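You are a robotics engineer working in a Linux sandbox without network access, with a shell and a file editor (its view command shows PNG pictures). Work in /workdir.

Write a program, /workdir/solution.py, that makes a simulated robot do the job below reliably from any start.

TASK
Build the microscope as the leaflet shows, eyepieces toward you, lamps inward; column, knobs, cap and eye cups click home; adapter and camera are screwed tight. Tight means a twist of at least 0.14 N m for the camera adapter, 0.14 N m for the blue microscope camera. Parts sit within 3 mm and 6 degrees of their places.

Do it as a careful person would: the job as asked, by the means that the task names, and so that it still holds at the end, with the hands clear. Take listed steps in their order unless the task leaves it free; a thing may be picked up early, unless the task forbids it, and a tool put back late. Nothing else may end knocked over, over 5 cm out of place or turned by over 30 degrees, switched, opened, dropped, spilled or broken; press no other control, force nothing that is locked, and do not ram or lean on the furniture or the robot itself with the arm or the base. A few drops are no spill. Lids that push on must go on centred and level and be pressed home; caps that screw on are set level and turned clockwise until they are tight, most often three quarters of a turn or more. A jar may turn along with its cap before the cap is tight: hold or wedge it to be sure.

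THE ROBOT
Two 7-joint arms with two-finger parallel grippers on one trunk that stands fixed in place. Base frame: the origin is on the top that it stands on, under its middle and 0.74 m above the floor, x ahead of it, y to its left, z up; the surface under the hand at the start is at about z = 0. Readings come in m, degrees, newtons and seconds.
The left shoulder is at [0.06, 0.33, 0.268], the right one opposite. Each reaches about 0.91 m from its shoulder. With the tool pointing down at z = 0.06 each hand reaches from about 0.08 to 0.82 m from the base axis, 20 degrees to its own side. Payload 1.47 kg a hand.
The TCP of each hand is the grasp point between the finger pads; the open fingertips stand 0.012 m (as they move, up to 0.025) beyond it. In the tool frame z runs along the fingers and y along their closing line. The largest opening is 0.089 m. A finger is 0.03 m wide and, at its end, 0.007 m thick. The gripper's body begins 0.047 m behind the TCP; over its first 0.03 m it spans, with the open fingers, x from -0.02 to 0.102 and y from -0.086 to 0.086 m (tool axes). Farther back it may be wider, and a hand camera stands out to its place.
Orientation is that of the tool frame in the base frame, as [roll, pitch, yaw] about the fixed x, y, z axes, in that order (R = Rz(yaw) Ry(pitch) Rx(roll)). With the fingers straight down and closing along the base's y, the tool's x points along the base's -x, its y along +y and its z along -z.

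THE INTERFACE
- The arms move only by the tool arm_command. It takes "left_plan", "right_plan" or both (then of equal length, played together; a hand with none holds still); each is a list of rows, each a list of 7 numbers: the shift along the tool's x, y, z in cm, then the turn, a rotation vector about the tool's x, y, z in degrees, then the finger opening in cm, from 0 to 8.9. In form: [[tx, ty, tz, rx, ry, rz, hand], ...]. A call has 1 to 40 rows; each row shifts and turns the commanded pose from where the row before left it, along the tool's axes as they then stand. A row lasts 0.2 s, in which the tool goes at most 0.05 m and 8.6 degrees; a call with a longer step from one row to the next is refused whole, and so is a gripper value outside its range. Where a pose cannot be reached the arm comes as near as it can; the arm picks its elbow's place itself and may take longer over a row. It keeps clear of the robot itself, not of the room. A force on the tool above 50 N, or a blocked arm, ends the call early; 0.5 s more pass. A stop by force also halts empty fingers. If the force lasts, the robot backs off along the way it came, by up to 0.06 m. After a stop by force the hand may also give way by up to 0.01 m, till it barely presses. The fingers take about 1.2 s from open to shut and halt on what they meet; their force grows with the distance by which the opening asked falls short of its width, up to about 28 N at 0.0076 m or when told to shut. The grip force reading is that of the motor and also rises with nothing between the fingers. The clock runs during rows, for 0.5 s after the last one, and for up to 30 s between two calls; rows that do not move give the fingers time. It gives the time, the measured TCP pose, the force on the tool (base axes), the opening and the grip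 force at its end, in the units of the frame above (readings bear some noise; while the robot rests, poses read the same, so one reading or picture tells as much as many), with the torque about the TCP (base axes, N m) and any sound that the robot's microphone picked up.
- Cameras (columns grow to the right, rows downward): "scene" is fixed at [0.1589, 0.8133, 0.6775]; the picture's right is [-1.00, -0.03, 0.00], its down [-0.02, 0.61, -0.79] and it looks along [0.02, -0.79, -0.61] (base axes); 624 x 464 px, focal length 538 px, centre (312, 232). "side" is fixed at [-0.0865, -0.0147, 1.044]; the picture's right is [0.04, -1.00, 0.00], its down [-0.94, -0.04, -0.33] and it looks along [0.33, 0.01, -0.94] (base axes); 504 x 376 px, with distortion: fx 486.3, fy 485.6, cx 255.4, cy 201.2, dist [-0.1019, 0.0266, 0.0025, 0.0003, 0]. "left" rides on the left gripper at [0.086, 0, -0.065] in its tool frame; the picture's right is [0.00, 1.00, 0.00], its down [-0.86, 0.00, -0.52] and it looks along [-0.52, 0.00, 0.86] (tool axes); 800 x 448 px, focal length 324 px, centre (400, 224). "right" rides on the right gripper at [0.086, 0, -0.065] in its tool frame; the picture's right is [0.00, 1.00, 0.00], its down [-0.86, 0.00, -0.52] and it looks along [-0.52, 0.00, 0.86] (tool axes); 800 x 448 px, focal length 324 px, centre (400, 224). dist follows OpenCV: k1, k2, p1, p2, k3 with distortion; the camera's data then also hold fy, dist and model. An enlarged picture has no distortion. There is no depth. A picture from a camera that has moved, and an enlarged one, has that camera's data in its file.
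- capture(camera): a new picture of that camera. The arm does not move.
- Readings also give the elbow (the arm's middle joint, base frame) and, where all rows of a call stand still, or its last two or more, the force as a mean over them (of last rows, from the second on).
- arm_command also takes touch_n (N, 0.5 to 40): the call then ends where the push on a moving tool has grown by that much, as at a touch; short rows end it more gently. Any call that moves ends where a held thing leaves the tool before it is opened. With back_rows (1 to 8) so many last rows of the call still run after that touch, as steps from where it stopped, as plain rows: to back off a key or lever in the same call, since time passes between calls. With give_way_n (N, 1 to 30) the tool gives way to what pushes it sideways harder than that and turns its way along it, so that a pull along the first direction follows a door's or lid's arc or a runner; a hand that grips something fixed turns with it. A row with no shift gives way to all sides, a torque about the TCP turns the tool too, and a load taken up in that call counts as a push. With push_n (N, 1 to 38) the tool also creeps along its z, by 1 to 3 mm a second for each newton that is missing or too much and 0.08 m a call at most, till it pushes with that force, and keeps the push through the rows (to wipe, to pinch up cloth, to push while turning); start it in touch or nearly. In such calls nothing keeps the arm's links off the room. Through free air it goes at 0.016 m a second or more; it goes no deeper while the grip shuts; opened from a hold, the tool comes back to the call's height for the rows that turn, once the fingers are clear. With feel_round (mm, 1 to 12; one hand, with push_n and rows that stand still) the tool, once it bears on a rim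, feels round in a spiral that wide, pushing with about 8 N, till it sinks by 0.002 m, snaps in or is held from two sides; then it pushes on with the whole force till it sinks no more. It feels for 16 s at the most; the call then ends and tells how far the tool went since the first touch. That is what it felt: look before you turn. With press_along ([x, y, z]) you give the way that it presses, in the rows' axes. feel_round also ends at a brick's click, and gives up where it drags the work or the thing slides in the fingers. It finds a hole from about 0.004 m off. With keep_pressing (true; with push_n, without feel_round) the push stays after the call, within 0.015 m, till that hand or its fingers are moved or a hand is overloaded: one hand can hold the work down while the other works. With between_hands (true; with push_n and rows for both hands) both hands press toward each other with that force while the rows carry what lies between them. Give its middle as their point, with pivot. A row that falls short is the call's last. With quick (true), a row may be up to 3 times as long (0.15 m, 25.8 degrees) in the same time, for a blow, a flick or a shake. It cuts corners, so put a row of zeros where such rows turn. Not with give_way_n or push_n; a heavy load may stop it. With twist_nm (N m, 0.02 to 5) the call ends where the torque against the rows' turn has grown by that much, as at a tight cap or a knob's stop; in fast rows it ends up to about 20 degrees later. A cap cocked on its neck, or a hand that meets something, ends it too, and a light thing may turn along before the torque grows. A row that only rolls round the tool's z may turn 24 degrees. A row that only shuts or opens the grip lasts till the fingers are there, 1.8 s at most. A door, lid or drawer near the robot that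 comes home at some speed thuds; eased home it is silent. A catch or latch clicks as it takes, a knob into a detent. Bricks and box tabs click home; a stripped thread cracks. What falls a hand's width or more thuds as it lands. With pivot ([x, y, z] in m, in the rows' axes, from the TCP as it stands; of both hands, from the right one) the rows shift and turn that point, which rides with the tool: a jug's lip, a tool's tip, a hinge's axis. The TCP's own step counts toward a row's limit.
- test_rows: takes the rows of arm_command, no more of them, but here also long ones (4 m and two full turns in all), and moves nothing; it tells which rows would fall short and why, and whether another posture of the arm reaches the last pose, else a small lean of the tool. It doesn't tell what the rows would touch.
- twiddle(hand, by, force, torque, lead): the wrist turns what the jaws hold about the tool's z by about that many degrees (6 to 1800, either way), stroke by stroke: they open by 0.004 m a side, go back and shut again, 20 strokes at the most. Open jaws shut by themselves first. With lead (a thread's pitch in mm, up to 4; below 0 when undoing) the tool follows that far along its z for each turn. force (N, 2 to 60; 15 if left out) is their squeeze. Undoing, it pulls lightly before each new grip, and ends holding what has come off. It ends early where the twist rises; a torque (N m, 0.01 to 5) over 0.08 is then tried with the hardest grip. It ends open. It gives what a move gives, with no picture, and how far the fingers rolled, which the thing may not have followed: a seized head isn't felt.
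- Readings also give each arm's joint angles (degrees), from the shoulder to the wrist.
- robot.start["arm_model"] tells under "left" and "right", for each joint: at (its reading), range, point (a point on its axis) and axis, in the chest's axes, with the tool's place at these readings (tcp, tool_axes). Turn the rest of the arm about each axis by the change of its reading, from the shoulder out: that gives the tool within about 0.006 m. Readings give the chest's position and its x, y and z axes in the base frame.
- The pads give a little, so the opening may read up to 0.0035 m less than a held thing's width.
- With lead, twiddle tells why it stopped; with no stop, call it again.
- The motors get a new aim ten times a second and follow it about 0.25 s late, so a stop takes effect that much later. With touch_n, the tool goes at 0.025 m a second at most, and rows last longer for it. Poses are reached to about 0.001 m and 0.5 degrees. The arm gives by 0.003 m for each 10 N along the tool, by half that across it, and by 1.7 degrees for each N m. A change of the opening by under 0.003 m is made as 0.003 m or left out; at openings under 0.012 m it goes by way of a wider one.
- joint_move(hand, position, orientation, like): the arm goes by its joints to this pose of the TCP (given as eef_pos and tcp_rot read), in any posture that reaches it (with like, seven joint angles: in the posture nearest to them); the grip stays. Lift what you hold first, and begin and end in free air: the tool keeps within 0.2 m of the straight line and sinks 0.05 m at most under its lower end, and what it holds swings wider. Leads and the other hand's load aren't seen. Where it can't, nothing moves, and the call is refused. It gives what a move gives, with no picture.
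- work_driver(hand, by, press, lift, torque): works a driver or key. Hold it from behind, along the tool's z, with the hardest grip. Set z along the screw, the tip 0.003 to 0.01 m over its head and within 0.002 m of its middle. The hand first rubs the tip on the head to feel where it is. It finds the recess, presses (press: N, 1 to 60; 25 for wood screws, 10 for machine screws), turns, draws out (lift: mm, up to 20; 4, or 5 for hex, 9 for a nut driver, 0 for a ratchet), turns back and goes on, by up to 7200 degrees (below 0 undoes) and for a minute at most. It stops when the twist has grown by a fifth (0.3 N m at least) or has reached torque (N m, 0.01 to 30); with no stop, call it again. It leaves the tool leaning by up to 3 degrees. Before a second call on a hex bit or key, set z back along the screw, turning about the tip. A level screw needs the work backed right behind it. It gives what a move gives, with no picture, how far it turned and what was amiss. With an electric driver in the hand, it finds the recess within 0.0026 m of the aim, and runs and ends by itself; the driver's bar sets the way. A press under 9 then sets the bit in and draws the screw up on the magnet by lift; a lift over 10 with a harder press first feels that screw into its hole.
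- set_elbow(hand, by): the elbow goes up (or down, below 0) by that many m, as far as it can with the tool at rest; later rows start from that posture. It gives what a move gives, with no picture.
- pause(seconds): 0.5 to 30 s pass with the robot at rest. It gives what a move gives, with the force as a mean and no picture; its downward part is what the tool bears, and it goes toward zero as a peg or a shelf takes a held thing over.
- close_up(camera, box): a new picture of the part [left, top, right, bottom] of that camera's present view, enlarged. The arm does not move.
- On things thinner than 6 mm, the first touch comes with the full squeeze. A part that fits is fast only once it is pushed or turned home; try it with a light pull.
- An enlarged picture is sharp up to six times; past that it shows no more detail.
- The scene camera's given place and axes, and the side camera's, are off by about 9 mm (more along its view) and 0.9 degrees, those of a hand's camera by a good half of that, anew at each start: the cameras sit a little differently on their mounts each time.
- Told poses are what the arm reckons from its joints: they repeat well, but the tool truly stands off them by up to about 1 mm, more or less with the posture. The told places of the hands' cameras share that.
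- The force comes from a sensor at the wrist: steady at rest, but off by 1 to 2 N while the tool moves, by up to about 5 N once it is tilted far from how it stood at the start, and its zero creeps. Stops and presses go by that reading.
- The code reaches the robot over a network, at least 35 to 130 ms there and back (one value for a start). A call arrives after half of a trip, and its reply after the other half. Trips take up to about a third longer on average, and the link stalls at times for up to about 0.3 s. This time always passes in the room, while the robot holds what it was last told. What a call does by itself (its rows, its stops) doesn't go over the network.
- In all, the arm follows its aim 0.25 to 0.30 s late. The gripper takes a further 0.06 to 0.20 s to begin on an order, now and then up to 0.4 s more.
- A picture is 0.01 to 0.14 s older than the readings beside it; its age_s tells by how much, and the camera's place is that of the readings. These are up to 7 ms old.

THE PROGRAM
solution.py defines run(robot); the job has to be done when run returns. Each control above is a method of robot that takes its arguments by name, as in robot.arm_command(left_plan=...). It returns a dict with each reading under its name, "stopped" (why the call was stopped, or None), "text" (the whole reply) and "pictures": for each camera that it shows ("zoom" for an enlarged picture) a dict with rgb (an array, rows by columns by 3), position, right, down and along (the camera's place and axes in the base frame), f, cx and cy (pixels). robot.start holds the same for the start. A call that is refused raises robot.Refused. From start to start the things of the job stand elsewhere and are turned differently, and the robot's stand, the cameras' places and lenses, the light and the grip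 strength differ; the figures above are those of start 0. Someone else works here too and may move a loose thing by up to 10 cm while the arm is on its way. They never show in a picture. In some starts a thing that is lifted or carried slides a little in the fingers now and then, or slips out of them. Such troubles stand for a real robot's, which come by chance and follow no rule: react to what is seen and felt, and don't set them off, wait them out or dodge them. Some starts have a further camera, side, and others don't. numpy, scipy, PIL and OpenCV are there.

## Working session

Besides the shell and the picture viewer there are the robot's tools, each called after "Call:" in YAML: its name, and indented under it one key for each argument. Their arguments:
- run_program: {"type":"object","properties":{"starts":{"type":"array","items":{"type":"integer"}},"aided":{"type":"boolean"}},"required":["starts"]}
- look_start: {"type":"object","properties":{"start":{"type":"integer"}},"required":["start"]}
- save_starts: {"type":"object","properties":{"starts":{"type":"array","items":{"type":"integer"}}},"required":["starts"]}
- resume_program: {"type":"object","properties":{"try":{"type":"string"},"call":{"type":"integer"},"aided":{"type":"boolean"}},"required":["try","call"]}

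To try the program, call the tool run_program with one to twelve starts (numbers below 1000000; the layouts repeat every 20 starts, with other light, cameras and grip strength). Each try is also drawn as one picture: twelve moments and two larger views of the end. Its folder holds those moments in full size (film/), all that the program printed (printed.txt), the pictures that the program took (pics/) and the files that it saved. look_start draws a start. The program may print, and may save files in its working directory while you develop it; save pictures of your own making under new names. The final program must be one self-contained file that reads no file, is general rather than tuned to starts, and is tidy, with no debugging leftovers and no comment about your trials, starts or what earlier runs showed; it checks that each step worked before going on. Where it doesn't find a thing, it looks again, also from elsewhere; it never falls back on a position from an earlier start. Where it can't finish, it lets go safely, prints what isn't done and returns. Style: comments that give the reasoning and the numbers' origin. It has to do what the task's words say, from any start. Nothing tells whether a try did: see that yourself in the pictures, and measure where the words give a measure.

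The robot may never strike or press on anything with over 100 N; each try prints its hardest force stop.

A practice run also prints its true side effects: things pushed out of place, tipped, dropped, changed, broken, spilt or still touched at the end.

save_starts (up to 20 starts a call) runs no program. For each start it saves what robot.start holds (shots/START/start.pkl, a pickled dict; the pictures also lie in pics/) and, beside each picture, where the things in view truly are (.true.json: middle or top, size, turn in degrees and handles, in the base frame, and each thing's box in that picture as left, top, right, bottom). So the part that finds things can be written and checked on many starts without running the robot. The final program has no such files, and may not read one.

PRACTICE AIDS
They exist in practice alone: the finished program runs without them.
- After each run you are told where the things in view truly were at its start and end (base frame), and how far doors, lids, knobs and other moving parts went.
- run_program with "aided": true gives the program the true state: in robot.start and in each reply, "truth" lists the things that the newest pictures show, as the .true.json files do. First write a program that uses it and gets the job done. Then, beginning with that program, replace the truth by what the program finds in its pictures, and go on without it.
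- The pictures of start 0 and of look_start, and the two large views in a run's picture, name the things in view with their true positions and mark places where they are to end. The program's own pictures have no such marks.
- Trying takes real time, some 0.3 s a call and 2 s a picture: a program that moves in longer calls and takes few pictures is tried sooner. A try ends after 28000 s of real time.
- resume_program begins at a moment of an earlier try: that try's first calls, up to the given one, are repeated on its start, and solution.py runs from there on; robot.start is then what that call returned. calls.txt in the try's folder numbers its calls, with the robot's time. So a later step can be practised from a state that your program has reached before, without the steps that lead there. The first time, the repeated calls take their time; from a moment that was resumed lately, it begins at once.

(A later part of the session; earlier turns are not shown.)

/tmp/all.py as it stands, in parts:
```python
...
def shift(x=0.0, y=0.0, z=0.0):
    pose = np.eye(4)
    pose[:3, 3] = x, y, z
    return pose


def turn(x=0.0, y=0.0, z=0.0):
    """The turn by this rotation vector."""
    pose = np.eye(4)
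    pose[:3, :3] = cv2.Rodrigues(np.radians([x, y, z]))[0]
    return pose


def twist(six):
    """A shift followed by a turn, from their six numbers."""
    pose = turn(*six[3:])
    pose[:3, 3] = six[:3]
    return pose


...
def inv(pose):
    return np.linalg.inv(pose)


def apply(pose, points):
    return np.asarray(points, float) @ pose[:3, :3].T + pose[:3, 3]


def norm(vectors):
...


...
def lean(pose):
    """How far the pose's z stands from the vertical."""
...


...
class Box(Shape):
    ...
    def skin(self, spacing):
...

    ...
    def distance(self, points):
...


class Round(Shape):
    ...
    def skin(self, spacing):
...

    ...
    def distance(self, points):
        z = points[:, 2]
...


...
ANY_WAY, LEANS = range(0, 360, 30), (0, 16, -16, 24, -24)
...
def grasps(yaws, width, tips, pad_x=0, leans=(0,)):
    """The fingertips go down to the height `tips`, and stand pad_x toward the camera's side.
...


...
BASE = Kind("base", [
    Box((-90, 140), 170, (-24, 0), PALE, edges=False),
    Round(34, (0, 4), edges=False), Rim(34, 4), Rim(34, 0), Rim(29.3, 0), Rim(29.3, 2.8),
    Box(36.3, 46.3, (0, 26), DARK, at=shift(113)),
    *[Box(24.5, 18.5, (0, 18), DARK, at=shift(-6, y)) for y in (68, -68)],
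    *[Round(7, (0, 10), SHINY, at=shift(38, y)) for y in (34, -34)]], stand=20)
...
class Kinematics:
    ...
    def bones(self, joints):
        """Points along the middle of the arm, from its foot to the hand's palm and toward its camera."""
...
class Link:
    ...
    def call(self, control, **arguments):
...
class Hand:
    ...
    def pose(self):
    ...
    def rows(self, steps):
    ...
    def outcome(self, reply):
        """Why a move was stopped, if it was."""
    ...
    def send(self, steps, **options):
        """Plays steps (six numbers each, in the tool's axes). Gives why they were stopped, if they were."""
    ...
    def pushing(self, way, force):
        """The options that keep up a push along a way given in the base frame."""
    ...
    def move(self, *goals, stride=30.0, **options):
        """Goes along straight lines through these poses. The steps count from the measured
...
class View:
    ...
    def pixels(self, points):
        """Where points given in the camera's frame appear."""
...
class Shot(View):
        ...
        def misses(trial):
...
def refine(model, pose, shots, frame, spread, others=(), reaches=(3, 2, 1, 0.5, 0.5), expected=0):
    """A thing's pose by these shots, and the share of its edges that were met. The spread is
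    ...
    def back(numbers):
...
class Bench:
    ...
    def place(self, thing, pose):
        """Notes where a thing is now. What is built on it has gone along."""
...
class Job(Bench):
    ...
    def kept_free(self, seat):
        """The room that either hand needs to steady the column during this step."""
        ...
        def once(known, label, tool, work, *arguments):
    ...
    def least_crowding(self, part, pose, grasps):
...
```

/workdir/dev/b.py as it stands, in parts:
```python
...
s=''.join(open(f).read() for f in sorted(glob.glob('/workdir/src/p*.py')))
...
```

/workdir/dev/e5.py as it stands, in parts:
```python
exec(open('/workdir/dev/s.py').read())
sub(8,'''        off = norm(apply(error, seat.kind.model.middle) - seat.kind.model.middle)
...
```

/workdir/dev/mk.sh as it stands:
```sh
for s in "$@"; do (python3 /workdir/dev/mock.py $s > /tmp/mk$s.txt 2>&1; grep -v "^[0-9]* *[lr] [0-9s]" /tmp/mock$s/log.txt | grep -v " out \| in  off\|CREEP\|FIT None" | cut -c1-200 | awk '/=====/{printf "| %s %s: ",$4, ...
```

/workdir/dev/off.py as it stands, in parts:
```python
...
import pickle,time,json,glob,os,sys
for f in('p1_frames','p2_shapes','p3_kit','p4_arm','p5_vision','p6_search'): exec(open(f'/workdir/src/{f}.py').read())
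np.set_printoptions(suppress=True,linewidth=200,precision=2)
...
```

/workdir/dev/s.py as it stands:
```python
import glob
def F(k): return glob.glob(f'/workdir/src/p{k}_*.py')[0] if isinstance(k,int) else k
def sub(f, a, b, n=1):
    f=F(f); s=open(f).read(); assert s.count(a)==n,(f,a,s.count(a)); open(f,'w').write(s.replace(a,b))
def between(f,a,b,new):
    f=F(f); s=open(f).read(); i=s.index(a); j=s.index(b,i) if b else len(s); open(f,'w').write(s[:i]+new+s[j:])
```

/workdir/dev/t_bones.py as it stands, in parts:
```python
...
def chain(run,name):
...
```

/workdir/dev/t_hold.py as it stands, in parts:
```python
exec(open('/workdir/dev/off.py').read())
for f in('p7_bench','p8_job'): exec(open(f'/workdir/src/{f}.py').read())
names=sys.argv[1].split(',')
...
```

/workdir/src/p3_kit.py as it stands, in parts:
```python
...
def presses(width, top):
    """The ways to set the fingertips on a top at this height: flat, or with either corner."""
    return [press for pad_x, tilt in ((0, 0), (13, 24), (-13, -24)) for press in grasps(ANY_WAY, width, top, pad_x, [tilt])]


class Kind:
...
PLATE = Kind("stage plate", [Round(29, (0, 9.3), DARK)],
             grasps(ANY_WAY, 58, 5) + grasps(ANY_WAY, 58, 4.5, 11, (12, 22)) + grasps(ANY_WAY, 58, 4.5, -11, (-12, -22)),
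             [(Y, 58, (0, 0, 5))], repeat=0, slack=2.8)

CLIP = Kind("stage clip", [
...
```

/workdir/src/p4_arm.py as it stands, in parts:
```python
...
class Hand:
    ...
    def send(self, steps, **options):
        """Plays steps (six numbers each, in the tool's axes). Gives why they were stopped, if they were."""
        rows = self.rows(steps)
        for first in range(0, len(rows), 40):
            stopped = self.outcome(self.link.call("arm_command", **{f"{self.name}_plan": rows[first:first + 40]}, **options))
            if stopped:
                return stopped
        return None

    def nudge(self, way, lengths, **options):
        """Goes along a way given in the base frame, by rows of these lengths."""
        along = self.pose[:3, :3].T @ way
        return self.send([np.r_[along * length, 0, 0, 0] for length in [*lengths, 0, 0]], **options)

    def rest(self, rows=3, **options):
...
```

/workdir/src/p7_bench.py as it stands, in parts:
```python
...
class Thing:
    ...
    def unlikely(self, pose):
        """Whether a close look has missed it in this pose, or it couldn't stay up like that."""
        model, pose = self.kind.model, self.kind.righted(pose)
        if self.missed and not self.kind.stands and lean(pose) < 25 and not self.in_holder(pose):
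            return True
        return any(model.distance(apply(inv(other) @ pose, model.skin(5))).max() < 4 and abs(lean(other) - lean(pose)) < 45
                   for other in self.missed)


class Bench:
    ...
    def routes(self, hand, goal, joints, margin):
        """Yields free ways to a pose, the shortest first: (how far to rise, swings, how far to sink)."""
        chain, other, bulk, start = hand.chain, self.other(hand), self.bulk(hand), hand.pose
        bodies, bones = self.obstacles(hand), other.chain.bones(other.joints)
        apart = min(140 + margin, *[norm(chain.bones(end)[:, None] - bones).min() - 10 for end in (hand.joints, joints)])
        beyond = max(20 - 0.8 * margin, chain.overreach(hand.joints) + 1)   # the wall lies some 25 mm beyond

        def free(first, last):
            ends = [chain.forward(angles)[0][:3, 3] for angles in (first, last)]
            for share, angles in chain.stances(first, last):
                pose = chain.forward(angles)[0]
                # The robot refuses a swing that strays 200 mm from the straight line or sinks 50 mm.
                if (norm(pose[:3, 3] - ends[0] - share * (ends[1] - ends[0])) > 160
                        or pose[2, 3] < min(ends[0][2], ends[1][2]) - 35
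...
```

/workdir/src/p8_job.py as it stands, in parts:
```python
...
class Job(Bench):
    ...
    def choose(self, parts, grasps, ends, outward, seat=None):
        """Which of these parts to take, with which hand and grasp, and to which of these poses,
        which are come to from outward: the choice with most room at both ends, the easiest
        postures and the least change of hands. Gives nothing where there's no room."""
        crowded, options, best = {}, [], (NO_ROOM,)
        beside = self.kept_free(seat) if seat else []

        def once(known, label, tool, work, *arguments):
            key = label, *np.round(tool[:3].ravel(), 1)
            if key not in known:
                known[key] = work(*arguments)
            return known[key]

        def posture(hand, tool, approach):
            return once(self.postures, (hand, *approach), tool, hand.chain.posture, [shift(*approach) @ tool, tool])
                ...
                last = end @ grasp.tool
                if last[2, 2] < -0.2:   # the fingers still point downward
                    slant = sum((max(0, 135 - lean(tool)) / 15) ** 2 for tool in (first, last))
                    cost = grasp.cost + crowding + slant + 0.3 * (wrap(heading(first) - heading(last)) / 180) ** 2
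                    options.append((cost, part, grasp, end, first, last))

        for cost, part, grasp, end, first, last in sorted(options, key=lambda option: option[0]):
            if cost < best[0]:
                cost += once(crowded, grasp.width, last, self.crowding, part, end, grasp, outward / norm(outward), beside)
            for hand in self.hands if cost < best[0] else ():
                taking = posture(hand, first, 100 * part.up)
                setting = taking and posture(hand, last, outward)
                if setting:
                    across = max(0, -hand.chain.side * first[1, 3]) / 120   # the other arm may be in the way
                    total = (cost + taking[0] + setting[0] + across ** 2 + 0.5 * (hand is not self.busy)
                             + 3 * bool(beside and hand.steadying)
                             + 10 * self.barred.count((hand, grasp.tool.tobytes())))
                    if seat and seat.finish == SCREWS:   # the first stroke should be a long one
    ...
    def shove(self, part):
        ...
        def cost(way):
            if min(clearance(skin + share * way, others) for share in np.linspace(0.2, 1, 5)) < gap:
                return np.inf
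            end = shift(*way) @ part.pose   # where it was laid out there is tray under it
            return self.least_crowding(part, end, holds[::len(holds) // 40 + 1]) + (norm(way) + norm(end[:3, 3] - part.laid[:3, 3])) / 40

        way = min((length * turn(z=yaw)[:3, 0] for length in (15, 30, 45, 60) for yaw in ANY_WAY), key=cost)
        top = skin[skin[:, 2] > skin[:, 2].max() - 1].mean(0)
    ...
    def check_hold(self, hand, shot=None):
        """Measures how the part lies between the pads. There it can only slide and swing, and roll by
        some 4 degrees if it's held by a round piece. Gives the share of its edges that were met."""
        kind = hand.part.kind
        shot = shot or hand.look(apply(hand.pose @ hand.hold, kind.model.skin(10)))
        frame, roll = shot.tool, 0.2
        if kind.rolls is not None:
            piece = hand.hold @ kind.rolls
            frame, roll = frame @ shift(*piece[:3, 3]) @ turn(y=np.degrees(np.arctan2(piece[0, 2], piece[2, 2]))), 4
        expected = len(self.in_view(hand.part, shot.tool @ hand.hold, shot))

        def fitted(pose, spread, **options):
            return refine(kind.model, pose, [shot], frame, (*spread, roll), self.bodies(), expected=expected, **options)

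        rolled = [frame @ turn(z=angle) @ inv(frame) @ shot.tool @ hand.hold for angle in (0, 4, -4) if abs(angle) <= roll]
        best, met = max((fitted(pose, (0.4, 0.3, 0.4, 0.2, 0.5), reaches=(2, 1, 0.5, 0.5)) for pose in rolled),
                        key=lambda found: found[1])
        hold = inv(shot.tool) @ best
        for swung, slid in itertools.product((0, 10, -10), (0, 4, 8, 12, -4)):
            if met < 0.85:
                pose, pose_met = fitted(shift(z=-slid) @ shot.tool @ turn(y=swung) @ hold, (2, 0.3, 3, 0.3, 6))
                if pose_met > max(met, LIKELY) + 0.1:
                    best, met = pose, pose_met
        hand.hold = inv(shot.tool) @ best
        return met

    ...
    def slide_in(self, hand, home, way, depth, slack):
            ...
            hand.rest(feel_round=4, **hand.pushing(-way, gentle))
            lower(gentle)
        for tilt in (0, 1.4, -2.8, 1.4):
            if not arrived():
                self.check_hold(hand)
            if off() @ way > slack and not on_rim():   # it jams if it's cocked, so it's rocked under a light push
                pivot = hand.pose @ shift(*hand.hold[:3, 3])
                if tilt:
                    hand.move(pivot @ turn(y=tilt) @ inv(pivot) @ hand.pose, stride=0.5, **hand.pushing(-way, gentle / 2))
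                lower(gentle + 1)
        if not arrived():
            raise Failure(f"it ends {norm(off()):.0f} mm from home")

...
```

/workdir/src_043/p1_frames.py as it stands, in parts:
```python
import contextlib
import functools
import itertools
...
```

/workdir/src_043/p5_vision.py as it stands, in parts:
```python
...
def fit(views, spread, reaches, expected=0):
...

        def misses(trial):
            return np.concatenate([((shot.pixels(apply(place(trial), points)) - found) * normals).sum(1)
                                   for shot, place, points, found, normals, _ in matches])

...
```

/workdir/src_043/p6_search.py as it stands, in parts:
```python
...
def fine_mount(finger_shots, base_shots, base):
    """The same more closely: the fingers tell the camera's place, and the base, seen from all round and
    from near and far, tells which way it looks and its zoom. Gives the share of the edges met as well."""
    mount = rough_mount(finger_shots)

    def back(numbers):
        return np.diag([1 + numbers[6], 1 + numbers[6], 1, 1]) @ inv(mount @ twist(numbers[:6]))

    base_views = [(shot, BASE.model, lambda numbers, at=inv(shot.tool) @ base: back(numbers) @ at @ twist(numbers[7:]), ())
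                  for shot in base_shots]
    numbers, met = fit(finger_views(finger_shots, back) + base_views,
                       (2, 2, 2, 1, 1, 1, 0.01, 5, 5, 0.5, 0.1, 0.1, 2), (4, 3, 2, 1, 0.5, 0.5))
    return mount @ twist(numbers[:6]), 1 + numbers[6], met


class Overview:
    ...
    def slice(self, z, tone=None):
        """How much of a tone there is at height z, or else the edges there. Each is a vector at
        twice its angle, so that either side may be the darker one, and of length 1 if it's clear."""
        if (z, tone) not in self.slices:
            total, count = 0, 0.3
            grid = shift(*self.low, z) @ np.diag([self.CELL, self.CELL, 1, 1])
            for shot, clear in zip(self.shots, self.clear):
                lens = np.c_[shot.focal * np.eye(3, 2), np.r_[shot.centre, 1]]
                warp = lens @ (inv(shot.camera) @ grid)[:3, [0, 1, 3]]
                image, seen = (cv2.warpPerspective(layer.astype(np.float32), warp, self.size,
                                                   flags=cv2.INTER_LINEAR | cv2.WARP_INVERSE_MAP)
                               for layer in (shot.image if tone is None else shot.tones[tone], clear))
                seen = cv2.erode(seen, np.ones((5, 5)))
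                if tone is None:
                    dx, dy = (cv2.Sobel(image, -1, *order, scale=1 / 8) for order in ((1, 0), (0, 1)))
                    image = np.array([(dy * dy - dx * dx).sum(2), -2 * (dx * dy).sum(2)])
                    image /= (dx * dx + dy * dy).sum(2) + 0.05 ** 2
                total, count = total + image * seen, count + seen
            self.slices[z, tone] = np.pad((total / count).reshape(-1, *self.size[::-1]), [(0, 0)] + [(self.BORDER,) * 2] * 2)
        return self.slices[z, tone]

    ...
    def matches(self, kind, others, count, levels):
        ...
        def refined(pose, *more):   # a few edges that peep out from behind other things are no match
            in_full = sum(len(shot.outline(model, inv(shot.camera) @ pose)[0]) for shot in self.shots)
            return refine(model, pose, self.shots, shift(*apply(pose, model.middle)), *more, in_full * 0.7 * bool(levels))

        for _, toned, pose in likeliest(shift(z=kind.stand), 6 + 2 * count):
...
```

```bash
cd /workdir; cat > /tmp/e.py <<'E'
exec(open('/workdir/dev/s.py').read())
sub(1,'''import contextlib
''','''"""Builds the microscope from its kit, in the leaflet's order.

The hands' cameras first sweep the bench. They are calibrated on the fingers and on the base, and
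each part is found by laying a model of its edges on the pictures. For each step the program then
chooses a hand and a grasp, looks at the part once more, takes it, measures the seat and how the
part lies between the pads, and slides it in by touch. What clicks is pressed till the click is
heard, and what screws is turned till the twist is well over 0.14 N m. While the optics go on, the
other hand steadies the column. Each part is looked at in its seat; one that has been moved or has
slipped is searched for and taken again.
"""

import contextlib
''')
sub(3,'''    return [press for pad_x, tilt in ((0, 0), (13, 24), (-13, -24)) for press in grasps(ANY_WAY, width, top, pad_x, [tilt])]
''','''    return [press for pad_x, tilt in ((0, 0), (13, 24), (-13, -24))
            for press in grasps(ANY_WAY, width, top, pad_x, [tilt])]
''')
sub(3,'''             grasps(ANY_WAY, 58, 5) + grasps(ANY_WAY, 58, 4.5, 11, (12, 22)) + grasps(ANY_WAY, 58, 4.5, -11, (-12, -22)),
''','''             grasps(ANY_WAY, 58, 5) + grasps(ANY_WAY, 58, 4.5, 11, (12, 22))
             + grasps(ANY_WAY, 58, 4.5, -11, (-12, -22)),
''')
sub(4,'''            stopped = self.outcome(self.link.call("arm_command", **{f"{self.name}_plan": rows[first:first + 40]}, **options))
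''','''            plan = {f"{self.name}_plan": rows[first:first + 40]}
            stopped = self.outcome(self.link.call("arm_command", **plan, **options))
''')
sub(6,'''    base_views = [(shot, BASE.model, lambda numbers, at=inv(shot.tool) @ base: back(numbers) @ at @ twist(numbers[7:]), ())
                  for shot in base_shots]
''','''    def base_in(shot):
        return lambda numbers: back(numbers) @ inv(shot.tool) @ base @ twist(numbers[7:])

    base_views = [(shot, BASE.model, base_in(shot), ()) for shot in base_shots]
''')
sub(6,'''            self.slices[z, tone] = np.pad((total / count).reshape(-1, *self.size[::-1]), [(0, 0)] + [(self.BORDER,) * 2] * 2)
''','''            layers = (total / count).reshape(-1, *self.size[::-1])
            self.slices[z, tone] = np.pad(layers, [(0, 0)] + [(self.BORDER,) * 2] * 2)
''')
sub(6,'''            return refine(model, pose, self.shots, shift(*apply(pose, model.middle)), *more, in_full * 0.7 * bool(levels))
''','''            frame = shift(*apply(pose, model.middle))
            return refine(model, pose, self.shots, frame, *more, in_full * 0.7 * bool(levels))
''')
sub(7,'''        return any(model.distance(apply(inv(other) @ pose, model.skin(5))).max() < 4 and abs(lean(other) - lean(pose)) < 45
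                   for other in self.missed)
''','''        return any(model.distance(apply(inv(other) @ pose, model.skin(5))).max() < 4
                   and abs(lean(other) - lean(pose)) < 45 for other in self.missed)
''')
sub(7,'''        apart = min(140 + margin, *[norm(chain.bones(end)[:, None] - bones).min() - 10 for end in (hand.joints, joints)])
''','''        at_ends = min(norm(chain.bones(end)[:, None] - bones).min() for end in (hand.joints, joints))
        apart = min(140 + margin, at_ends - 10)
''')
sub(8,'''                cost += once(crowded, grasp.width, last, self.crowding, part, end, grasp, outward / norm(outward), beside)
''','''                cost += once(crowded, grasp.width, last, self.crowding, part, end, grasp, way_out, beside)
''')
sub(8,'''        beside = self.kept_free(seat) if seat else []
''','''        beside, way_out = self.kept_free(seat) if seat else [], outward / norm(outward)
''')
sub(8,'''            end = shift(*way) @ part.pose   # where it was laid out there is tray under it
            return self.least_crowding(part, end, holds[::len(holds) // 40 + 1]) + (norm(way) + norm(end[:3, 3] - part.laid[:3, 3])) / 40
''','''            end = shift(*way) @ part.pose
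            astray = norm(end[:3, 3] - part.laid[:3, 3])   # where it was laid out there is tray under it
            return self.least_crowding(part, end, holds[::len(holds) // 40 + 1]) + (norm(way) + astray) / 40
''')
sub(8,'''        rolled = [frame @ turn(z=angle) @ inv(frame) @ shot.tool @ hand.hold for angle in (0, 4, -4) if abs(angle) <= roll]
''','''        rolled = [frame @ turn(z=angle) @ inv(frame) @ shot.tool @ hand.hold
                  for angle in (0, 4, -4) if abs(angle) <= roll]
''')
sub(8,'''                    hand.move(pivot @ turn(y=tilt) @ inv(pivot) @ hand.pose, stride=0.5, **hand.pushing(-way, gentle / 2))
''','''                    rocked = pivot @ turn(y=tilt) @ inv(pivot) @ hand.pose
                    hand.move(rocked, stride=0.5, **hand.pushing(-way, gentle / 2))
''')
sub(8,'''            self.link.call("arm_command", **{
                f"{hand.name}_plan": hand.rows([np.r_[hand.pose[:3, :3].T @ way * length, 0, 0, 0] for length in lengths])
                for hand, way, lengths in zip(self.hands, ways, steps)})
''','''            self.link.call("arm_command", **{f"{hand.name}_plan": hand.rows(hand.along(way, lengths))
                                             for hand, way, lengths in zip(self.hands, ways, steps)})
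''')
sub(4,'''    def nudge(self, way, lengths, **options):
        """Goes along a way given in the base frame, by rows of these lengths."""
        along = self.pose[:3, :3].T @ way
        return self.send([np.r_[along * length, 0, 0, 0] for length in [*lengths, 0, 0]], **options)
''','''    def along(self, way, lengths):
        """Steps of these lengths along a way given in the base frame."""
        return np.outer(lengths, np.r_[self.pose[:3, :3].T @ way, 0, 0, 0])

    def nudge(self, way, lengths, **options):
        return self.send(self.along(way, [*lengths, 0, 0]), **options)
''')
sub(5,'''        def misses(trial):
            return np.concatenate([((shot.pixels(apply(place(trial), points)) - found) * normals).sum(1)
''','''        def misses(guess):
            return np.concatenate([((shot.pixels(apply(place(guess), points)) - found) * normals).sum(1)
''')
for n,f in((4,'p4_arm'),(5,'p5_vision')):
    p=f'/workdir/src/{f}.py'; s=open(p).read()
    if not s.startswith('\n\n'): open(p,'w').write('\n'+s)
E
python3 /tmp/e.py; awk 'length>120{print FILENAME":"FNR": "length}' src/p*.py; python3 dev/b.py; bash dev/mk.sh 0 8 | cut -c1-900; ls dev/t_cal*.py; cat dev/t_cal5.py | head -20
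```

```text
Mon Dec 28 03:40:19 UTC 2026
done ['snap', 'snap', 'snap', 'snap', 'snap', 'snap'] []
1223.4999999999984 493
| stage plate: left L22/22 y-30>-30 1.2s | right clip: left L24/24 y30>-5 3.8s | left clip: left L24/24 y-0>35 1.0s | column real: left L0/0 y0>0 0.1s | spacer real: left L29/29 y-90>-90 0.2s | focus arm: left L0/0 y180>180 0.1s | left knob: left L0/1 y-90>90 0.1s | right knob: left L0/1 y90>-90 0.1s | column cap: left L0/0 y97>90 0.2s | left lamp: right L0/0 y90>90 0.2s | right lamp: right L0/0 y90>-90 0.1s | objective real: right L0/1 y60>150 0.4s | head real: right L0/1 y0>0 0.1s | camera adapter: right L0/1 y180>-150 1.0s | camera real: right L0/1 y90>180 0.4s | left eyepiece: right L24/19 y30>-27 5.0s | right eyepiece: right L24/12 y30>-0 1.8s | left eye: right L24/19 y-0>-27 4.5s | right eye: right L24/12 y-0>-0 2.4s 493 PRINT done ['snap', 'snap', 'snap', 'snap', 'snap', 'snap'] []
493 PRINT 1223.4999999999984 493

done ['snap', 'snap', 'snap', 'snap', 'snap', 'snap'] []
1239.3999999999983 498
| stage plate: left L12/12 y-30>-30 3.2s | right clip: left L24/24 y30>-5 3.9s | left clip: left L24/24 y-0>35 0.9s | column real: left L0/0 y0>0 0.1s | spacer real: left L30/30 y5>180 0.6s | focus arm: left L0/0 y180>180 0.1s | left knob: left L0/1 y-90>90 0.1s | right knob: left L0/1 y90>-90 0.1s | column cap: left L0/0 y-68>-90 0.4s | left lamp: right L0/0 y90>90 0.2s | right lamp: right L0/0 y90>-90 0.1s | objective real: right L0/1 y90>150 0.4s | head real: right L0/1 y0>0 0.1s | camera adapter: right L0/1 y180>-150 1.1s | camera real: right L0/1 y-93>180 0.4s | left eyepiece: right L24/19 y30>-27 5.1s | right eyepiece: right L24/12 y30>-0 1.9s | left eye: right L16/31 y-0>-56 3.8s | right eye: right L24/12 y-0>-0 1.7s 498 PRINT done ['snap', 'snap',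 'snap', 'snap', 'snap', 'snap'] []
498 PRINT 1239.3999999999983 498

dev/t_cal.py
dev/t_cal2.py
dev/t_cal3.py
dev/t_cal4.py
dev/t_cal5.py
exec(open('/workdir/dev/off.py').read())
import sys
for run in sys.argv[1:]:
    SS=shots_of(run,lambda n,m:m['step']=='survey')
    for hand in('right','left'):
        S=[s for s in SS if s.m['hand']==hand and s.n>18 and s.n<46][:6]; W=[s for s in SS if s.m['hand']==hand and s.n<=18]
        base=[p for k,p in S[0].m['things'] if k=='base'][0]; t=time.time()
        m,z,met=fine_mount(S[1::2],W+S[0::2],base); print(run,hand,untwist(base)[[0,1,2,5]],untwist(inv(MOUNT)@m),round(z,4),round(met,2),'%.1fs'%(time.time()-t))
```

```bash
cd /workdir; timeout 100 python3 dev/t_cal5.py 041_start2; timeout 200 python3 dev/t_find.py 043_start4 205 "eye cup" 2>&1 | tail -3; rm -rf src_047; cp -r src src_047; python3 dev/b.py; df -h /workdir | tail -1
```

```text
041_start2 right [259.5   88.76  24.     0.14] [ 0.03 -3.19 -0.76 -0.06 -0.2   0.04] 0.9993 0.79 0.9s
041_start2 left [259.5   88.76  24.     0.14] [  2.16   5.49 -11.19   0.49   0.14   0.23] 0.9894 0.85 0.9s
043_start4 205 eye cup 2s [(0.75, 0.73, 178, 171, -272, 14), (0.65, 0.54, 0, 171, -272, 13), (0.21, 0.49, 0, 108, -345, 13), (0.1, 0.5, 0, 436, -214, 13), (0.08, 0.33, 0, 409, -220, 13)]
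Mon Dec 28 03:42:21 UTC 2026
/dev/vda        252G  4.1G   78G   6% /
```

Call:
run_program:
  starts: [19,121,208,334]

```text
start 19: the program ran to its end; ended at 668 s after 287 calls; force stops 0; side effects: pressed on wallx+ with the arm or base; picture: runs/047_start19/film.png
truly, at the start (base frame, m): stage plate middle [0.209, 0.256, 0.009], turned -82.0 degrees; stage clip middle [0.203, 0.335, 0.019], turned -90.0 degrees; stage clip middle [0.203, 0.39, 0.019], turned -90.0 degrees; spot lamp middle [0.272, -0.158, 0.045], turned -90.0 degrees; spot lamp middle [0.272, -0.224, 0.045], turned -90.0 degrees; height spacer middle [0.289, 0.24, 0.025], turned -85.0 degrees; focus arm middle [0.34, 0.314, 0.026], turned -90.0 degrees; objective lens middle [0.387, -0.085, 0.03], turned -93.0 degrees; microscope head middle [0.379, -0.178, 0.056], turned -90.0 degrees; eyepiece middle [0.198, -0.148, 0.03], turned -90.0 degrees; eyepiece middle [0.198, -0.214, 0.03], turned -90.0 degrees; microscope column middle [0.37, 0.402, 0.093], turned -90.0 degrees; focus knob middle [0.19, -0.075, 0.021], turned 0.0 degrees; focus knob middle [0.256, -0.065, 0.021], turned 0.0 degrees; column cap middle [0.399, 0.244, 0.011], turned -85.0 degrees; rubber eye cup middle [0.205, -0.279, 0.013], turned -94.0 degrees
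truly, at the end (base frame, m): stage plate middle [0.26, 0.089, 0.029], turned -83.0 degrees; stage clip middle [0.289, 0.062, 0.038], turned -125.0 degrees; stage clip middle [0.233, 0.459, 0.007], turned -83.0 degrees; spot lamp middle [0.272, -0.158, 0.045], turned -90.0 degrees; spot lamp middle [0.272, -0.224, 0.045], turned -90.0 degrees; height spacer middle [0.289, 0.24, 0.025], turned -85.0 degrees; focus arm middle [0.34, 0.314, 0.026], turned -90.0 degrees; objective lens middle [0.387, -0.085, 0.03], turned -93.0 degrees; microscope head middle [0.378, -0.178, 0.056], turned -86.0 degrees; eyepiece middle [0.198, -0.148, 0.03], turned -90.0 degrees; eyepiece middle [0.198, -0.214, 0.03], turned -90.0 degrees; microscope column middle [0.37, 0.402, 0.093], turned -90.0 degrees; focus knob middle [0.19, -0.075, 0.021], turned 0.0 degrees; focus knob middle [0.256, -0.065, 0.021], turned 0.0 degrees; column cap middle [0.399, 0.244, 0.011], turned -85.0 degrees; rubber eye cup middle [0.205, -0.279, 0.013], turned -94.0 degrees
The right clip: it slipped in the fingers.
The right clip: it is turned by 12 degrees.
The left clip: it isn't where it was seen.
The left clip: it isn't where it was seen.
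The left clip: it isn't where it was seen.
The left clip: it isn't where it was seen.
The left clip: it isn't where it was seen.
The left clip: it isn't where it was seen.
The left clip: no free way for the right hand.
The left clip: no free way for the right hand.
The left clip: no free way for the right hand.
The left clip: no free way for the right hand.
The left clip: no free way for the right hand.
The left clip: no free way for the right hand.
FAILED left clip Failure("the left clip couldn't be fitted in 12 tries")

start 121: the program ran to its end; ended at 1751 s after 860 calls; force stops 0; side effects: none; picture: runs/047_start121/film.png
truly, at the start (base frame, m): stage plate middle [0.211, 0.248, 0.009], turned -90.0 degrees; stage clip middle [0.203, 0.335, 0.019], turned -90.0 degrees; stage clip middle [0.203, 0.39, 0.019], turned -90.0 degrees; spot lamp middle [0.272, -0.158, 0.045], turned -90.0 degrees; spot lamp middle [0.272, -0.224, 0.045], turned -90.0 degrees; height spacer middle [0.283, 0.237, 0.025], turned -74.0 degrees; focus arm middle [0.34, 0.314, 0.026], turned -90.0 degrees; objective lens middle [0.381, -0.051, 0.03], turned -90.0 degrees; microscope head middle [0.379, -0.178, 0.056], turned -90.0 degrees; eyepiece middle [0.198, -0.148, 0.03], turned -90.0 degrees; eyepiece middle [0.198, -0.214, 0.03], turned -90.0 degrees; microscope column middle [0.37, 0.402, 0.093], turned -90.0 degrees; focus knob middle [0.19, -0.075, 0.021], turned 0.0 degrees; focus knob middle [0.256, -0.065, 0.021], turned 0.0 degrees; column cap middle [0.364, 0.221, 0.011], turned -92.0 degrees; rubber eye cup middle [0.217, -0.287, 0.013], turned -93.0 degrees
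truly, at the end (base frame, m): stage plate middle [0.263, 0.09, 0.029], turned -89.0 degrees; stage clip middle [0.292, 0.117, 0.038], turned -55.0 degrees; stage clip middle [0.291, 0.063, 0.038], turned -126.0 degrees; spot lamp middle [0.257, 0.148, 0.065], turned -90.0 degrees; spot lamp middle [0.257, 0.033, 0.065], turned 90.0 degrees; height spacer middle [0.376, 0.09, 0.071], turned -90.0 degrees; focus arm middle [0.313, 0.09, 0.113], turned -90.0 degrees; objective lens middle [0.262, 0.09, 0.119], turned 177.0 degrees; microscope head middle [0.251, 0.093, 0.173], turned -103.0 degrees; eyepiece middle [0.198, -0.148, 0.03], turned -90.0 degrees; eyepiece middle [0.198, -0.214, 0.03], turned -90.0 degrees; microscope column middle [0.376, 0.09, 0.113], turned -90.0 degrees; focus knob middle [0.346, 0.059, 0.114], turned 180.0 degrees; focus knob middle [0.346, 0.121, 0.114], turned 180.0 degrees; column cap middle [0.376, 0.09, 0.201], turned -90.0 degrees; rubber eye cup middle [0.217, -0.287, 0.013], turned -93.0 degrees
The camera: the right arm was stopped on its way (stopped (right hand): the arm was blocked (forearm on something outside); the commanded pose is now the measured one).
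The camera: the right arm was stopped on its way (stopped (right hand): the arm was blocked (forearm on something outside); the commanded pose is now the measured one).
The camera: the right arm was stopped on its way (stopped (right hand): the arm was blocked (forearm on something outside); the commanded pose is now the measured one).
The camera: the right arm was stopped on its way (stopped (right hand): the arm was blocked (forearm on something outside); the commanded pose is now the measured one).
The camera: the right arm was stopped on its way (stopped (right hand): the arm was blocked (forearm on something outside); the commanded pose is now the measured one).
The camera: the right arm was stopped on its way (stopped (right hand): the arm was blocked (forearm on something outside); the commanded pose is now the measured one).
The camera: the right arm was stopped on its way (stopped (right hand): the arm was blocked (forearm on something outside); the commanded pose is now the measured one).
The camera: the right arm was stopped on its way (stopped (right hand): the arm was blocked (forearm on something outside); the commanded pose is now the measured one).
The camera: the right arm was stopped on its way (stopped (right hand): the arm was blocked (forearm on something outside); the commanded pose is now the measured one).
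The camera: the right arm was stopped on its way (stopped (right hand): the arm was blocked (forearm on something outside); the commanded pose is now the measured one).
The camera: the right arm was stopped on its way (stopped (right hand): the arm was blocked (forearm on something outside); the commanded pose is now the measured one).
The camera: the right arm was stopped on its way (stopped (right hand): the arm was blocked (forearm on something outside); the commanded pose is now the measured one).
FAILED camera Failure("the camera couldn't be fitted in 12 tries")

start 208: the program ran to its end; ended at 2157 s after 1176 calls; force stops 0; side effects: none; picture: runs/047_start208/film.png
truly, at the start (base frame, m): stage plate middle [0.211, 0.248, 0.009], turned -92.0 degrees; stage clip middle [0.203, 0.335, 0.019], turned -90.0 degrees; stage clip middle [0.203, 0.39, 0.019], turned -90.0 degrees; spot lamp middle [0.272, -0.158, 0.045], turned -90.0 degrees; spot lamp middle [0.272, -0.224, 0.045], turned -90.0 degrees; height spacer middle [0.297, 0.225, 0.025], turned -84.0 degrees; focus arm middle [0.34, 0.314, 0.026], turned -90.0 degrees; objective lens middle [0.389, -0.077, 0.03], turned -94.0 degrees; microscope head middle [0.379, -0.178, 0.056], turned -90.0 degrees; eyepiece middle [0.198, -0.148, 0.03], turned -90.0 degrees; eyepiece middle [0.198, -0.214, 0.03], turned -90.0 degrees; microscope column middle [0.37, 0.402, 0.093], turned -90.0 degrees; focus knob middle [0.19, -0.075, 0.021], turned 0.0 degrees; focus knob middle [0.256, -0.065, 0.021], turned 0.0 degrees; column cap middle [0.374, 0.244, 0.011], turned -67.0 degrees; rubber eye cup middle [0.202, -0.277, 0.013], turned -96.0 degrees
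truly, at the end (base frame, m): stage plate middle [0.263, 0.09, 0.029], turned -92.0 degrees; stage clip middle [0.291, 0.118, 0.038], turned -54.0 degrees; stage clip middle [0.291, 0.063, 0.038], turned -125.0 degrees; spot lamp middle [0.257, 0.149, 0.065], turned -90.0 degrees; spot lamp middle [0.257, 0.032, 0.065], turned 90.0 degrees; height spacer middle [0.376, 0.091, 0.071], turned 90.0 degrees; focus arm middle [0.313, 0.09, 0.113], turned -90.0 degrees; objective lens middle [0.263, 0.09, 0.119], turned -20.0 degrees; microscope head middle [0.251, 0.093, 0.173], turned -107.0 degrees; eyepiece middle [0.22, 0.135, 0.217], turned 167.0 degrees; eyepiece middle [0.202, 0.076, 0.217], turned -126.0 degrees; microscope column middle [0.376, 0.09, 0.113], turned -90.0 degrees; focus knob middle [0.346, 0.059, 0.114], turned -180.0 degrees; focus knob middle [0.346, 0.122, 0.114], turned -180.0 degrees; column cap middle [0.376, 0.09, 0.201], turned -90.0 degrees; rubber eye cup middle [0.187, 0.08, 0.239], turned -130.0 degrees
The camera: the right hand can't reach there.
The camera: the right hand can't reach there.
The camera: the right hand can't reach there.
done ['snap', 'snap', 'snap', 'snap', 'pop', 'snap', 'snap', 'snap', 'pop', 'snap'] ['the head may not stand straight', 'the head may not stand straight']

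start 334: the program ran to its end; ended at 1827 s after 920 calls; force stops 0; side effects: pressed on wallx+ with the arm or base; picture: runs/047_start334/film.png
truly, at the start (base frame, m): stage plate middle [0.198, 0.257, 0.009], turned -96.0 degrees; stage clip middle [0.203, 0.335, 0.019], turned -90.0 degrees; stage clip middle [0.203, 0.39, 0.019], turned -90.0 degrees; spot lamp middle [0.272, -0.158, 0.045], turned -90.0 degrees; spot lamp middle [0.272, -0.224, 0.045], turned -90.0 degrees; height spacer middle [0.311, 0.232, 0.025], turned -101.0 degrees; focus arm middle [0.34, 0.314, 0.026], turned -90.0 degrees; objective lens middle [0.383, -0.068, 0.03], turned -91.0 degrees; microscope head middle [0.379, -0.178, 0.056], turned -90.0 degrees; eyepiece middle [0.198, -0.148, 0.03], turned -90.0 degrees; eyepiece middle [0.198, -0.214, 0.03], turned -90.0 degrees; microscope column middle [0.37, 0.402, 0.093], turned -90.0 degrees; focus knob middle [0.19, -0.075, 0.021], turned 0.0 degrees; focus knob middle [0.256, -0.065, 0.021], turned 0.0 degrees; column cap middle [0.384, 0.235, 0.011], turned -68.0 degrees; rubber eye cup middle [0.214, -0.267, 0.013], turned -95.0 degrees
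truly, at the end (base frame, m): stage plate middle [0.263, 0.09, 0.029], turned -95.0 degrees; stage clip middle [0.292, 0.117, 0.038], turned -54.0 degrees; stage clip middle [0.291, 0.063, 0.038], turned -126.0 degrees; spot lamp middle [0.257, 0.148, 0.065], turned -90.0 degrees; spot lamp middle [0.257, 0.033, 0.065], turned 90.0 degrees; height spacer middle [0.376, 0.09, 0.071], turned -90.0 degrees; focus arm middle [0.313, 0.09, 0.113], turned -90.0 degrees; objective lens middle [0.262, 0.091, 0.119], turned -62.0 degrees; microscope head middle [0.25, 0.092, 0.173], turned -95.0 degrees; eyepiece middle [0.198, -0.148, 0.03], turned -90.0 degrees; eyepiece middle [0.198, -0.214, 0.03], turned -90.0 degrees; microscope column middle [0.376, 0.09, 0.113], turned -90.0 degrees; focus knob middle [0.346, 0.059, 0.114], turned 180.0 degrees; focus knob middle [0.346, 0.122, 0.114], turned 180.0 degrees; column cap middle [0.376, 0.09, 0.201], turned -91.0 degrees; rubber eye cup middle [0.214, -0.267, 0.013], turned -95.0 degrees
The left clip: it is turned by 8 degrees.
The camera: the right hand fell 239 mm short.
The camera: the right arm was stopped on its way (stopped (right hand): the arm was blocked (forearm on something outside); the commanded pose is now the measured one).
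The camera: the right hand fell 241 mm short.
The camera: the right hand fell 240 mm short.
The camera: the right hand fell 240 mm short.
The camera: the right hand fell 239 mm short.
The camera: the right hand fell 240 mm short.
The camera: the right hand fell 281 mm short.
The camera: the right hand fell 241 mm short.
The camera: the right hand fell 241 mm short.
The camera: the right hand fell 240 mm short.
The camera: the right hand fell 240 mm short.
FAILED camera Failure("the camera couldn't be fitted in 12 tries")
```

```bash
cd /workdir; for s in 121 334; do echo "=== $s"; sed -n '/===== 14/,$p' runs/047_start$s/log.txt | grep -v "CREEP" | cut -c1-400 | head -32; done
```

```text
=== 121
538 ===== 14 camera real 1942
538 CHOSE right lean 0/1 w 42 yaw -109 to 172 0.4s
539    r 1  t1006 p [277.3  87.1 306.9] y-167 F [-1.2  0.   0.8] M [0.0, -0.18, -0.01] w55.7   S[  9   0 -14] 
540    r swing  t1012 p [ 360.1 -267.6  112.7] y-108 F [-1.5 -0.1  0.3] M [0.02, -0.23, 0.0] w55.7 q [ -7 -22  20 159  11  43 112] S[  9   0 -14] 
541 SEE microscope camera [541] True met [1.0] moved [-0.5 -0.3  2.  -0.  -0.  -0.3] at [ 360.4 -268.2    6.    -0.     0.    71.1]
542    r 16 {'touch_n': 6} t1016 p [ 359.8 -268.6   43.8] y-109 F [-1.2  0.   0.6] M [0.0, -0.19, 0.0] w55.7   S[  9   1 -14] 
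543 SEE microscope camera [543] True met [0.96] moved [ 0.  -0.4 -0.1  0.  -0.  -0.1] at [ 360.4 -268.6    6.    -0.    -0.    71.1]
543 SEE microscope camera [541, 543] True met [0.95] moved [-0.1  0.   0.  -0.  -0.   0.1] at [ 360.3 -268.5    6.    -0.    -0.    71.2]
544    r 1  t1018 p [ 359.8 -268.6   43.9] y-109 F [-1.5  0.   0.8] M [0.0, -0.23, 0.0] w42.0   S[  9   0 -14] 
545    r 4 {'touch_n': 25} t1019 p [ 359.7 -268.8   51.8] y-109 F [-1.5  0.  -0.4] M [0.01, -0.23, 0.0] w42.0   S[  9   0 -13] 
546    r 4  t1021 p [ 359.9 -268.8   92. ] y-109 F [-1.3 -0.2 -0.8] M [0.03, -0.2, -0.01] w42.0   S[  9   0 -14] 
547    r swing  t1026 p [277.   87.8 367. ] y172 F [-1.2 -0.1 -0.2] M [0.02, -0.18, -0.01] w42.0 q [  50   -1   13   96    0   85 -110] S[  9   0 -13] ['LIKE [  63.   -1.    0.   96.   -0.   85. -109.]']
548    l 3 {'keep_pressing': True, 'push_n': 16.822976926747987} t1028 p [374.4 108.8 172.1] y90 F [-9.5 -0.9 13.8] M [-0.14, 0.08, -0.12] w19.9 q [ -8  -1   8 152  82  78  29]  
549 SEE camera adapter [549] True met [0.87] moved [0.3 0.1 0.5 0.  0.  0. ] at [280.9  87.6 207.3   0.1  -0.8  -8. ]
550    r 3  t1029 p [278.2  87.6 362.5] y172 F [-1.2 -0.2 -0.2] M [0.02, -0.19, 0.0] w42.0   S[  9   0 -14] 
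551    r 17 {'touch_n': 6} t1033 p [279.1  87.4 294.8] y172 F [-1.4 -0.1 -0.2] M [0.02, -0.21, 0.0] w42.0   S[  9   0 -14] 
552 SEE camera adapter [549, 552] True met [0.83, 0.4, 0.47, 0.15, 0.2, 0.82] moved [-0.4  0.   0.9  0.   0.   0. ] at [280.5  87.7 208.2   0.1  -0.8  -8. ]
552 HOLD 552 [0.97] moved [-0.4 -0.   0.3 -0.   0.1  0. ]
553    r 4 {'touch_n': 5} t1035 p [279.   87.1 289.3] y172 F [-1.1 -0.3 -0.1] M [0.04, -0.18, 0.0] w42.0   S[  9   0 -14] 
559    r 1  t1043 p [279.   88.8 280.6] y172 F [-1.4  0.1  0.8] M [-0.02, -0.22, 0.0] w46.3   S[  9   1 -14] 
560    r 6  t1045 p [278.8  87.9 276.1] y172 F [-1.4  0.1  0.6] M [-0.01, -0.21, 0.0] w46.3   S[  9   0 -13] 
561    r 1  t1047 p [278.7  87.8 276.2] y172 F [-1.4  0.1  0.3] M [-0.02, -0.23, 0.0] w42.0   S[  9   0 -13] 
562    r 40 {'push_n': 2, 'give_way_n': 1.5, 'twist_nm': 0.08} t1056 p [280.3  87.3 275.8] y12 F [-0.8 -1.6  0.8] M [-0.06, -0.24, 0.02] w42.0 q [ 46  -1  16 110   0  70  51] S[  9   0 -14] 
563    r 21 {'push_n': 2, 'give_way_n': 1.5, 'twist_nm': 0.08} t1061 p [279.9  86.8 275.5] y-72 F [-1.2 -0.6  0.5] M [0.04, -0.2, 0.01] w42.0 q [ 44  -1  18 111   0  70 134] S[  9   0 -13] 
564    r 14 {'touch_n': 2} t1062 p [280.   87.  275.5] y-72 F [-1.1 -1.1  0.5] M [0.0, -0.2, 0.01] w42.0   S[  9   0 -13] ['TOUCH']
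565    r 1  t1064 p [279.9  86.9 275.5] y-72 F [-1.6 -0.1  0.5] M [0.01, -0.24, 0.0] w62.4   S[  9   0 -13] 
566    r 12  t1067 p [280.3  87.2 275.6] y-162 F [-1.4  0.3  0.4] M [-0.04, -0.22, 0.0] w62.4   S[  9   0 -13] 
567    r 3  t1068 p [280.1  87.3 275.5] y-162 F [-1.4  0.   0.3] M [0.0, -0.22, 0.0] w62.4   S[  9   0 -13] 
568    r 1  t1070 p [280.   87.3 275.7] y-162 F [-1.1  0.2  0.5] M [-0.01, -0.19, -0.01] w42.0   S[  9   0 -13] 
569    r 40 {'push_n': 2, 'give_way_n': 1.5, 'twist_nm': 0.08} t1081 p [279.6  87.  275.2] y38 F [-1.8  0.1  0.8] M [0.04, -0.19, 0.03] w42.0 q [ 41  -1  21 111   0  70  24] S[  9   0 -13] 
570    r 27 {'push_n': 2, 'give_way_n': 1.5, 'twist_nm': 0.08} t1087 p [279.4  86.8 274.9] y-70 F [-1.   0.3  0.7] M [0.02, -0.21, 0.01] w42.0 q [ 39  -2  23 111   0  70 132] S[  9   0 -13] 
571    r 1  t1088 p [279.4  86.8 274.9] y-70 F [-1.4  0.1  0.7] M [-0.02, -0.21, 0.0] w62.4   S[  9   0 -13] 
=== 334
586 ===== 14 camera real 1981
586 CHOSE right lean 0/1 w 42 yaw 90 to 178 0.4s
587    r 1  t1084 p [280.5  90.2 308.4] y-55 F [0.  0.4 0.1] M [-0.05, 0.01, 0.0] w55.8   S[  9  -1 -14] 
588    r swing  t1089 p [ 387.5 -287.2  112.5] y90 F [0.1 0.5 0. ] M [-0.06, 0.01, 0.0] w55.8 q [-11 -17  19 154   8  42 -89] S[  9  -1 -14] 
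589 SEE microscope camera [589] True met [1.0] moved [ 0.9 -0.2  2.5  0.  -0.  -0.4] at [ 388.4 -286.8    6.5    0.    -0.     0.1]
590    r 17 {'touch_n': 6} t1093 p [ 388.5 -286.7   44.1] y90 F [ 0.   0.6 -0.2] M [-0.07, 0.01, 0.0] w55.8   S[ 10  -1 -14] 
591 SEE microscope camera [591] True met [0.99] moved [-0.1  0.2 -0.6  0.  -0.   0.1] at [ 388.3 -286.6    5.9    0.    -0.     0.2]
591 SEE microscope camera [589, 591] True met [0.88] moved [ 0.  -0.1 -0.  -0.  -0.  -0.1] at [ 388.4 -286.7    5.8    0.    -0.     0.1]
592    r 1  t1095 p [ 388.6 -286.7   44.4] y90 F [ 0.   0.5 -0.2] M [-0.06, 0.03, 0.0] w42.1   S[  9  -1 -14] 
593    r 4 {'touch_n': 25} t1097 p [ 388.3 -286.7   51.9] y90 F [ 0.1  0.4 -1. ] M [-0.06, 0.03, 0.0] w42.1   S[ 10  -1 -14] 
594    r 4  t1099 p [ 388.3 -286.6   92.3] y90 F [ 0.   0.1 -1.3] M [-0.01, 0.01, 0.0] w42.1   S[  9  -1 -14] 
595    r swing  t1101 p [278.7  91.1 367.2] y178 F [-0.3  0.4 -1. ] M [-0.04, -0.04, 0.0] w42.1 q [  52   -1   11   95    0   85 -115] S[  9  -1 -14] ['LIKE [  63.   -0.    0.   95.   -1.   86. -115.]']
596    l 3 {'keep_pressing': True, 'push_n': 15.930777058375613} t1102 p [373.7 109.5 172.4] y90 F [-9.9  0.2 12.7] M [-0.27, 0.09, -0.07] w19.9 q [ -7  -1   6 152  82  78  30]  
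597 SEE camera adapter [597] True met [0.91] moved [ 0.9 -0.5  0.5  0.   0.   0. ] at [282.2  90.8 207.2   0.   -0.8  -2.3]
598    r 3  t1104 p [279.7  90.9 362.8] y178 F [ 0.2  0.4 -1.2] M [-0.05, 0.04, 0.0] w42.1   S[ 10  -1 -14] 
599    r 17 {'touch_n': 6} t1108 p [281.3  90.7 295.6] y178 F [-0.1  0.4 -0.8] M [-0.05, -0.01, 0.0] w42.1   S[  9  -1 -14] 
600 SEE camera adapter [597, 600] True met [0.85] moved [-0.2 -0.1  0.9 -0.   0.  -0. ] at [282.   90.8 208.1   0.   -0.8  -2.3]
600 HOLD 600 [0.99] moved [-0.4  0.  -0.4 -0.1 -0.2  0. ]
601    r 5 {'touch_n': 5} t1109 p [280.7  90.9 289.5] y178 F [-0.2  0.5 -1.1] M [-0.07, -0.02, 0.01] w42.1   S[ 10  -1 -14] 
607    r 1  t1118 p [280.4  90.6 280.3] y178 F [ 0.1  0.6 -0.1] M [-0.08, 0.01, 0.01] w46.0   S[ 10  -1 -14] 
608    r 6  t1120 p [280.2  90.8 276. ] y178 F [-0.3  0.5 -0.1] M [-0.06, -0.04, 0.0] w46.0   S[  9  -1 -14] 
609    r 1  t1122 p [280.2  90.7 276.2] y178 F [-0.1  0.4 -0.3] M [-0.05, -0.03, 0.01] w42.1   S[  9  -1 -13] 
610    r 40 {'push_n': 2, 'give_way_n': 1.5, 'twist_nm': 0.08} t1133 p [281.2  90.7 276. ] y18 F [0.1 0.  2.1] M [-0.03, 0.01, 0.03] w42.1 q [ 48  -1  15 110  -1  70  45] S[  9  -1 -14] 
611    r 22 {'push_n': 2, 'give_way_n': 1.5, 'twist_nm': 0.08} t1138 p [280.8  90.4 275.5] y-70 F [-0.3 -0.3  2.3] M [-0.07, -0.01, 0.01] w42.1 q [ 46   0  16 109  -1  71 133] S[  9  -1 -14] 
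612    r 14 {'touch_n': 2} t1140 p [280.8  90.1 275.6] y-70 F [0.3 0.3 0. ] M [0.0, 0.0, -0.01] w42.1   S[  9  -1 -13] ['TOUCH']
613    r 1  t1141 p [280.9  90.8 275.7] y-70 F [ 0.   0.4 -0.2] M [-0.06, 0.01, 0.0] w63.2   S[  9  -1 -14] 
614    r 12  t1144 p [281.1  90.4 275.5] y-160 F [0.1 0.  0. ] M [-0.02, 0.01, 0.01] w63.2   S[ 10  -1 -14] 
615    r 3  t1145 p [280.5  90.6 275.7] y-160 F [ 0.   0.4 -0.1] M [-0.06, 0.01, 0.0] w63.2   S[  9  -1 -14] 
616    r 1  t1147 p [280.4  90.6 275.8] y-160 F [ 0.2  0.5 -0.2] M [-0.06, 0.01, 0.0] w42.1   S[  9  -1 -14] 
617    r 40 {'push_n': 2, 'give_way_n': 1.5, 'twist_nm': 0.08} t1160 p [280.9  90.3 275.3] y40 F [0.  0.  2.2] M [-0.04, 0.02, 0.03] w42.1 q [ 42  -1  20 110   0  70  22] S[  9  -1 -14] 
618    r 28 {'push_n': 2, 'give_way_n': 1.5, 'twist_nm': 0.08} t1167 p [280.5  90.  275. ] y-72 F [ 0.2 -0.8  2.4] M [-0.08, -0.01, 0.03] w42.1 q [ 40  -1  22 110  -1  70 135] S[ 10  -1 -13] 
619    r 1  t1168 p [280.   90.4 274.4] y-72 F [-0.3  0.4 -0.1] M [-0.06, -0.03, 0.0] w62.4   S[  9  -1 -13] 
```

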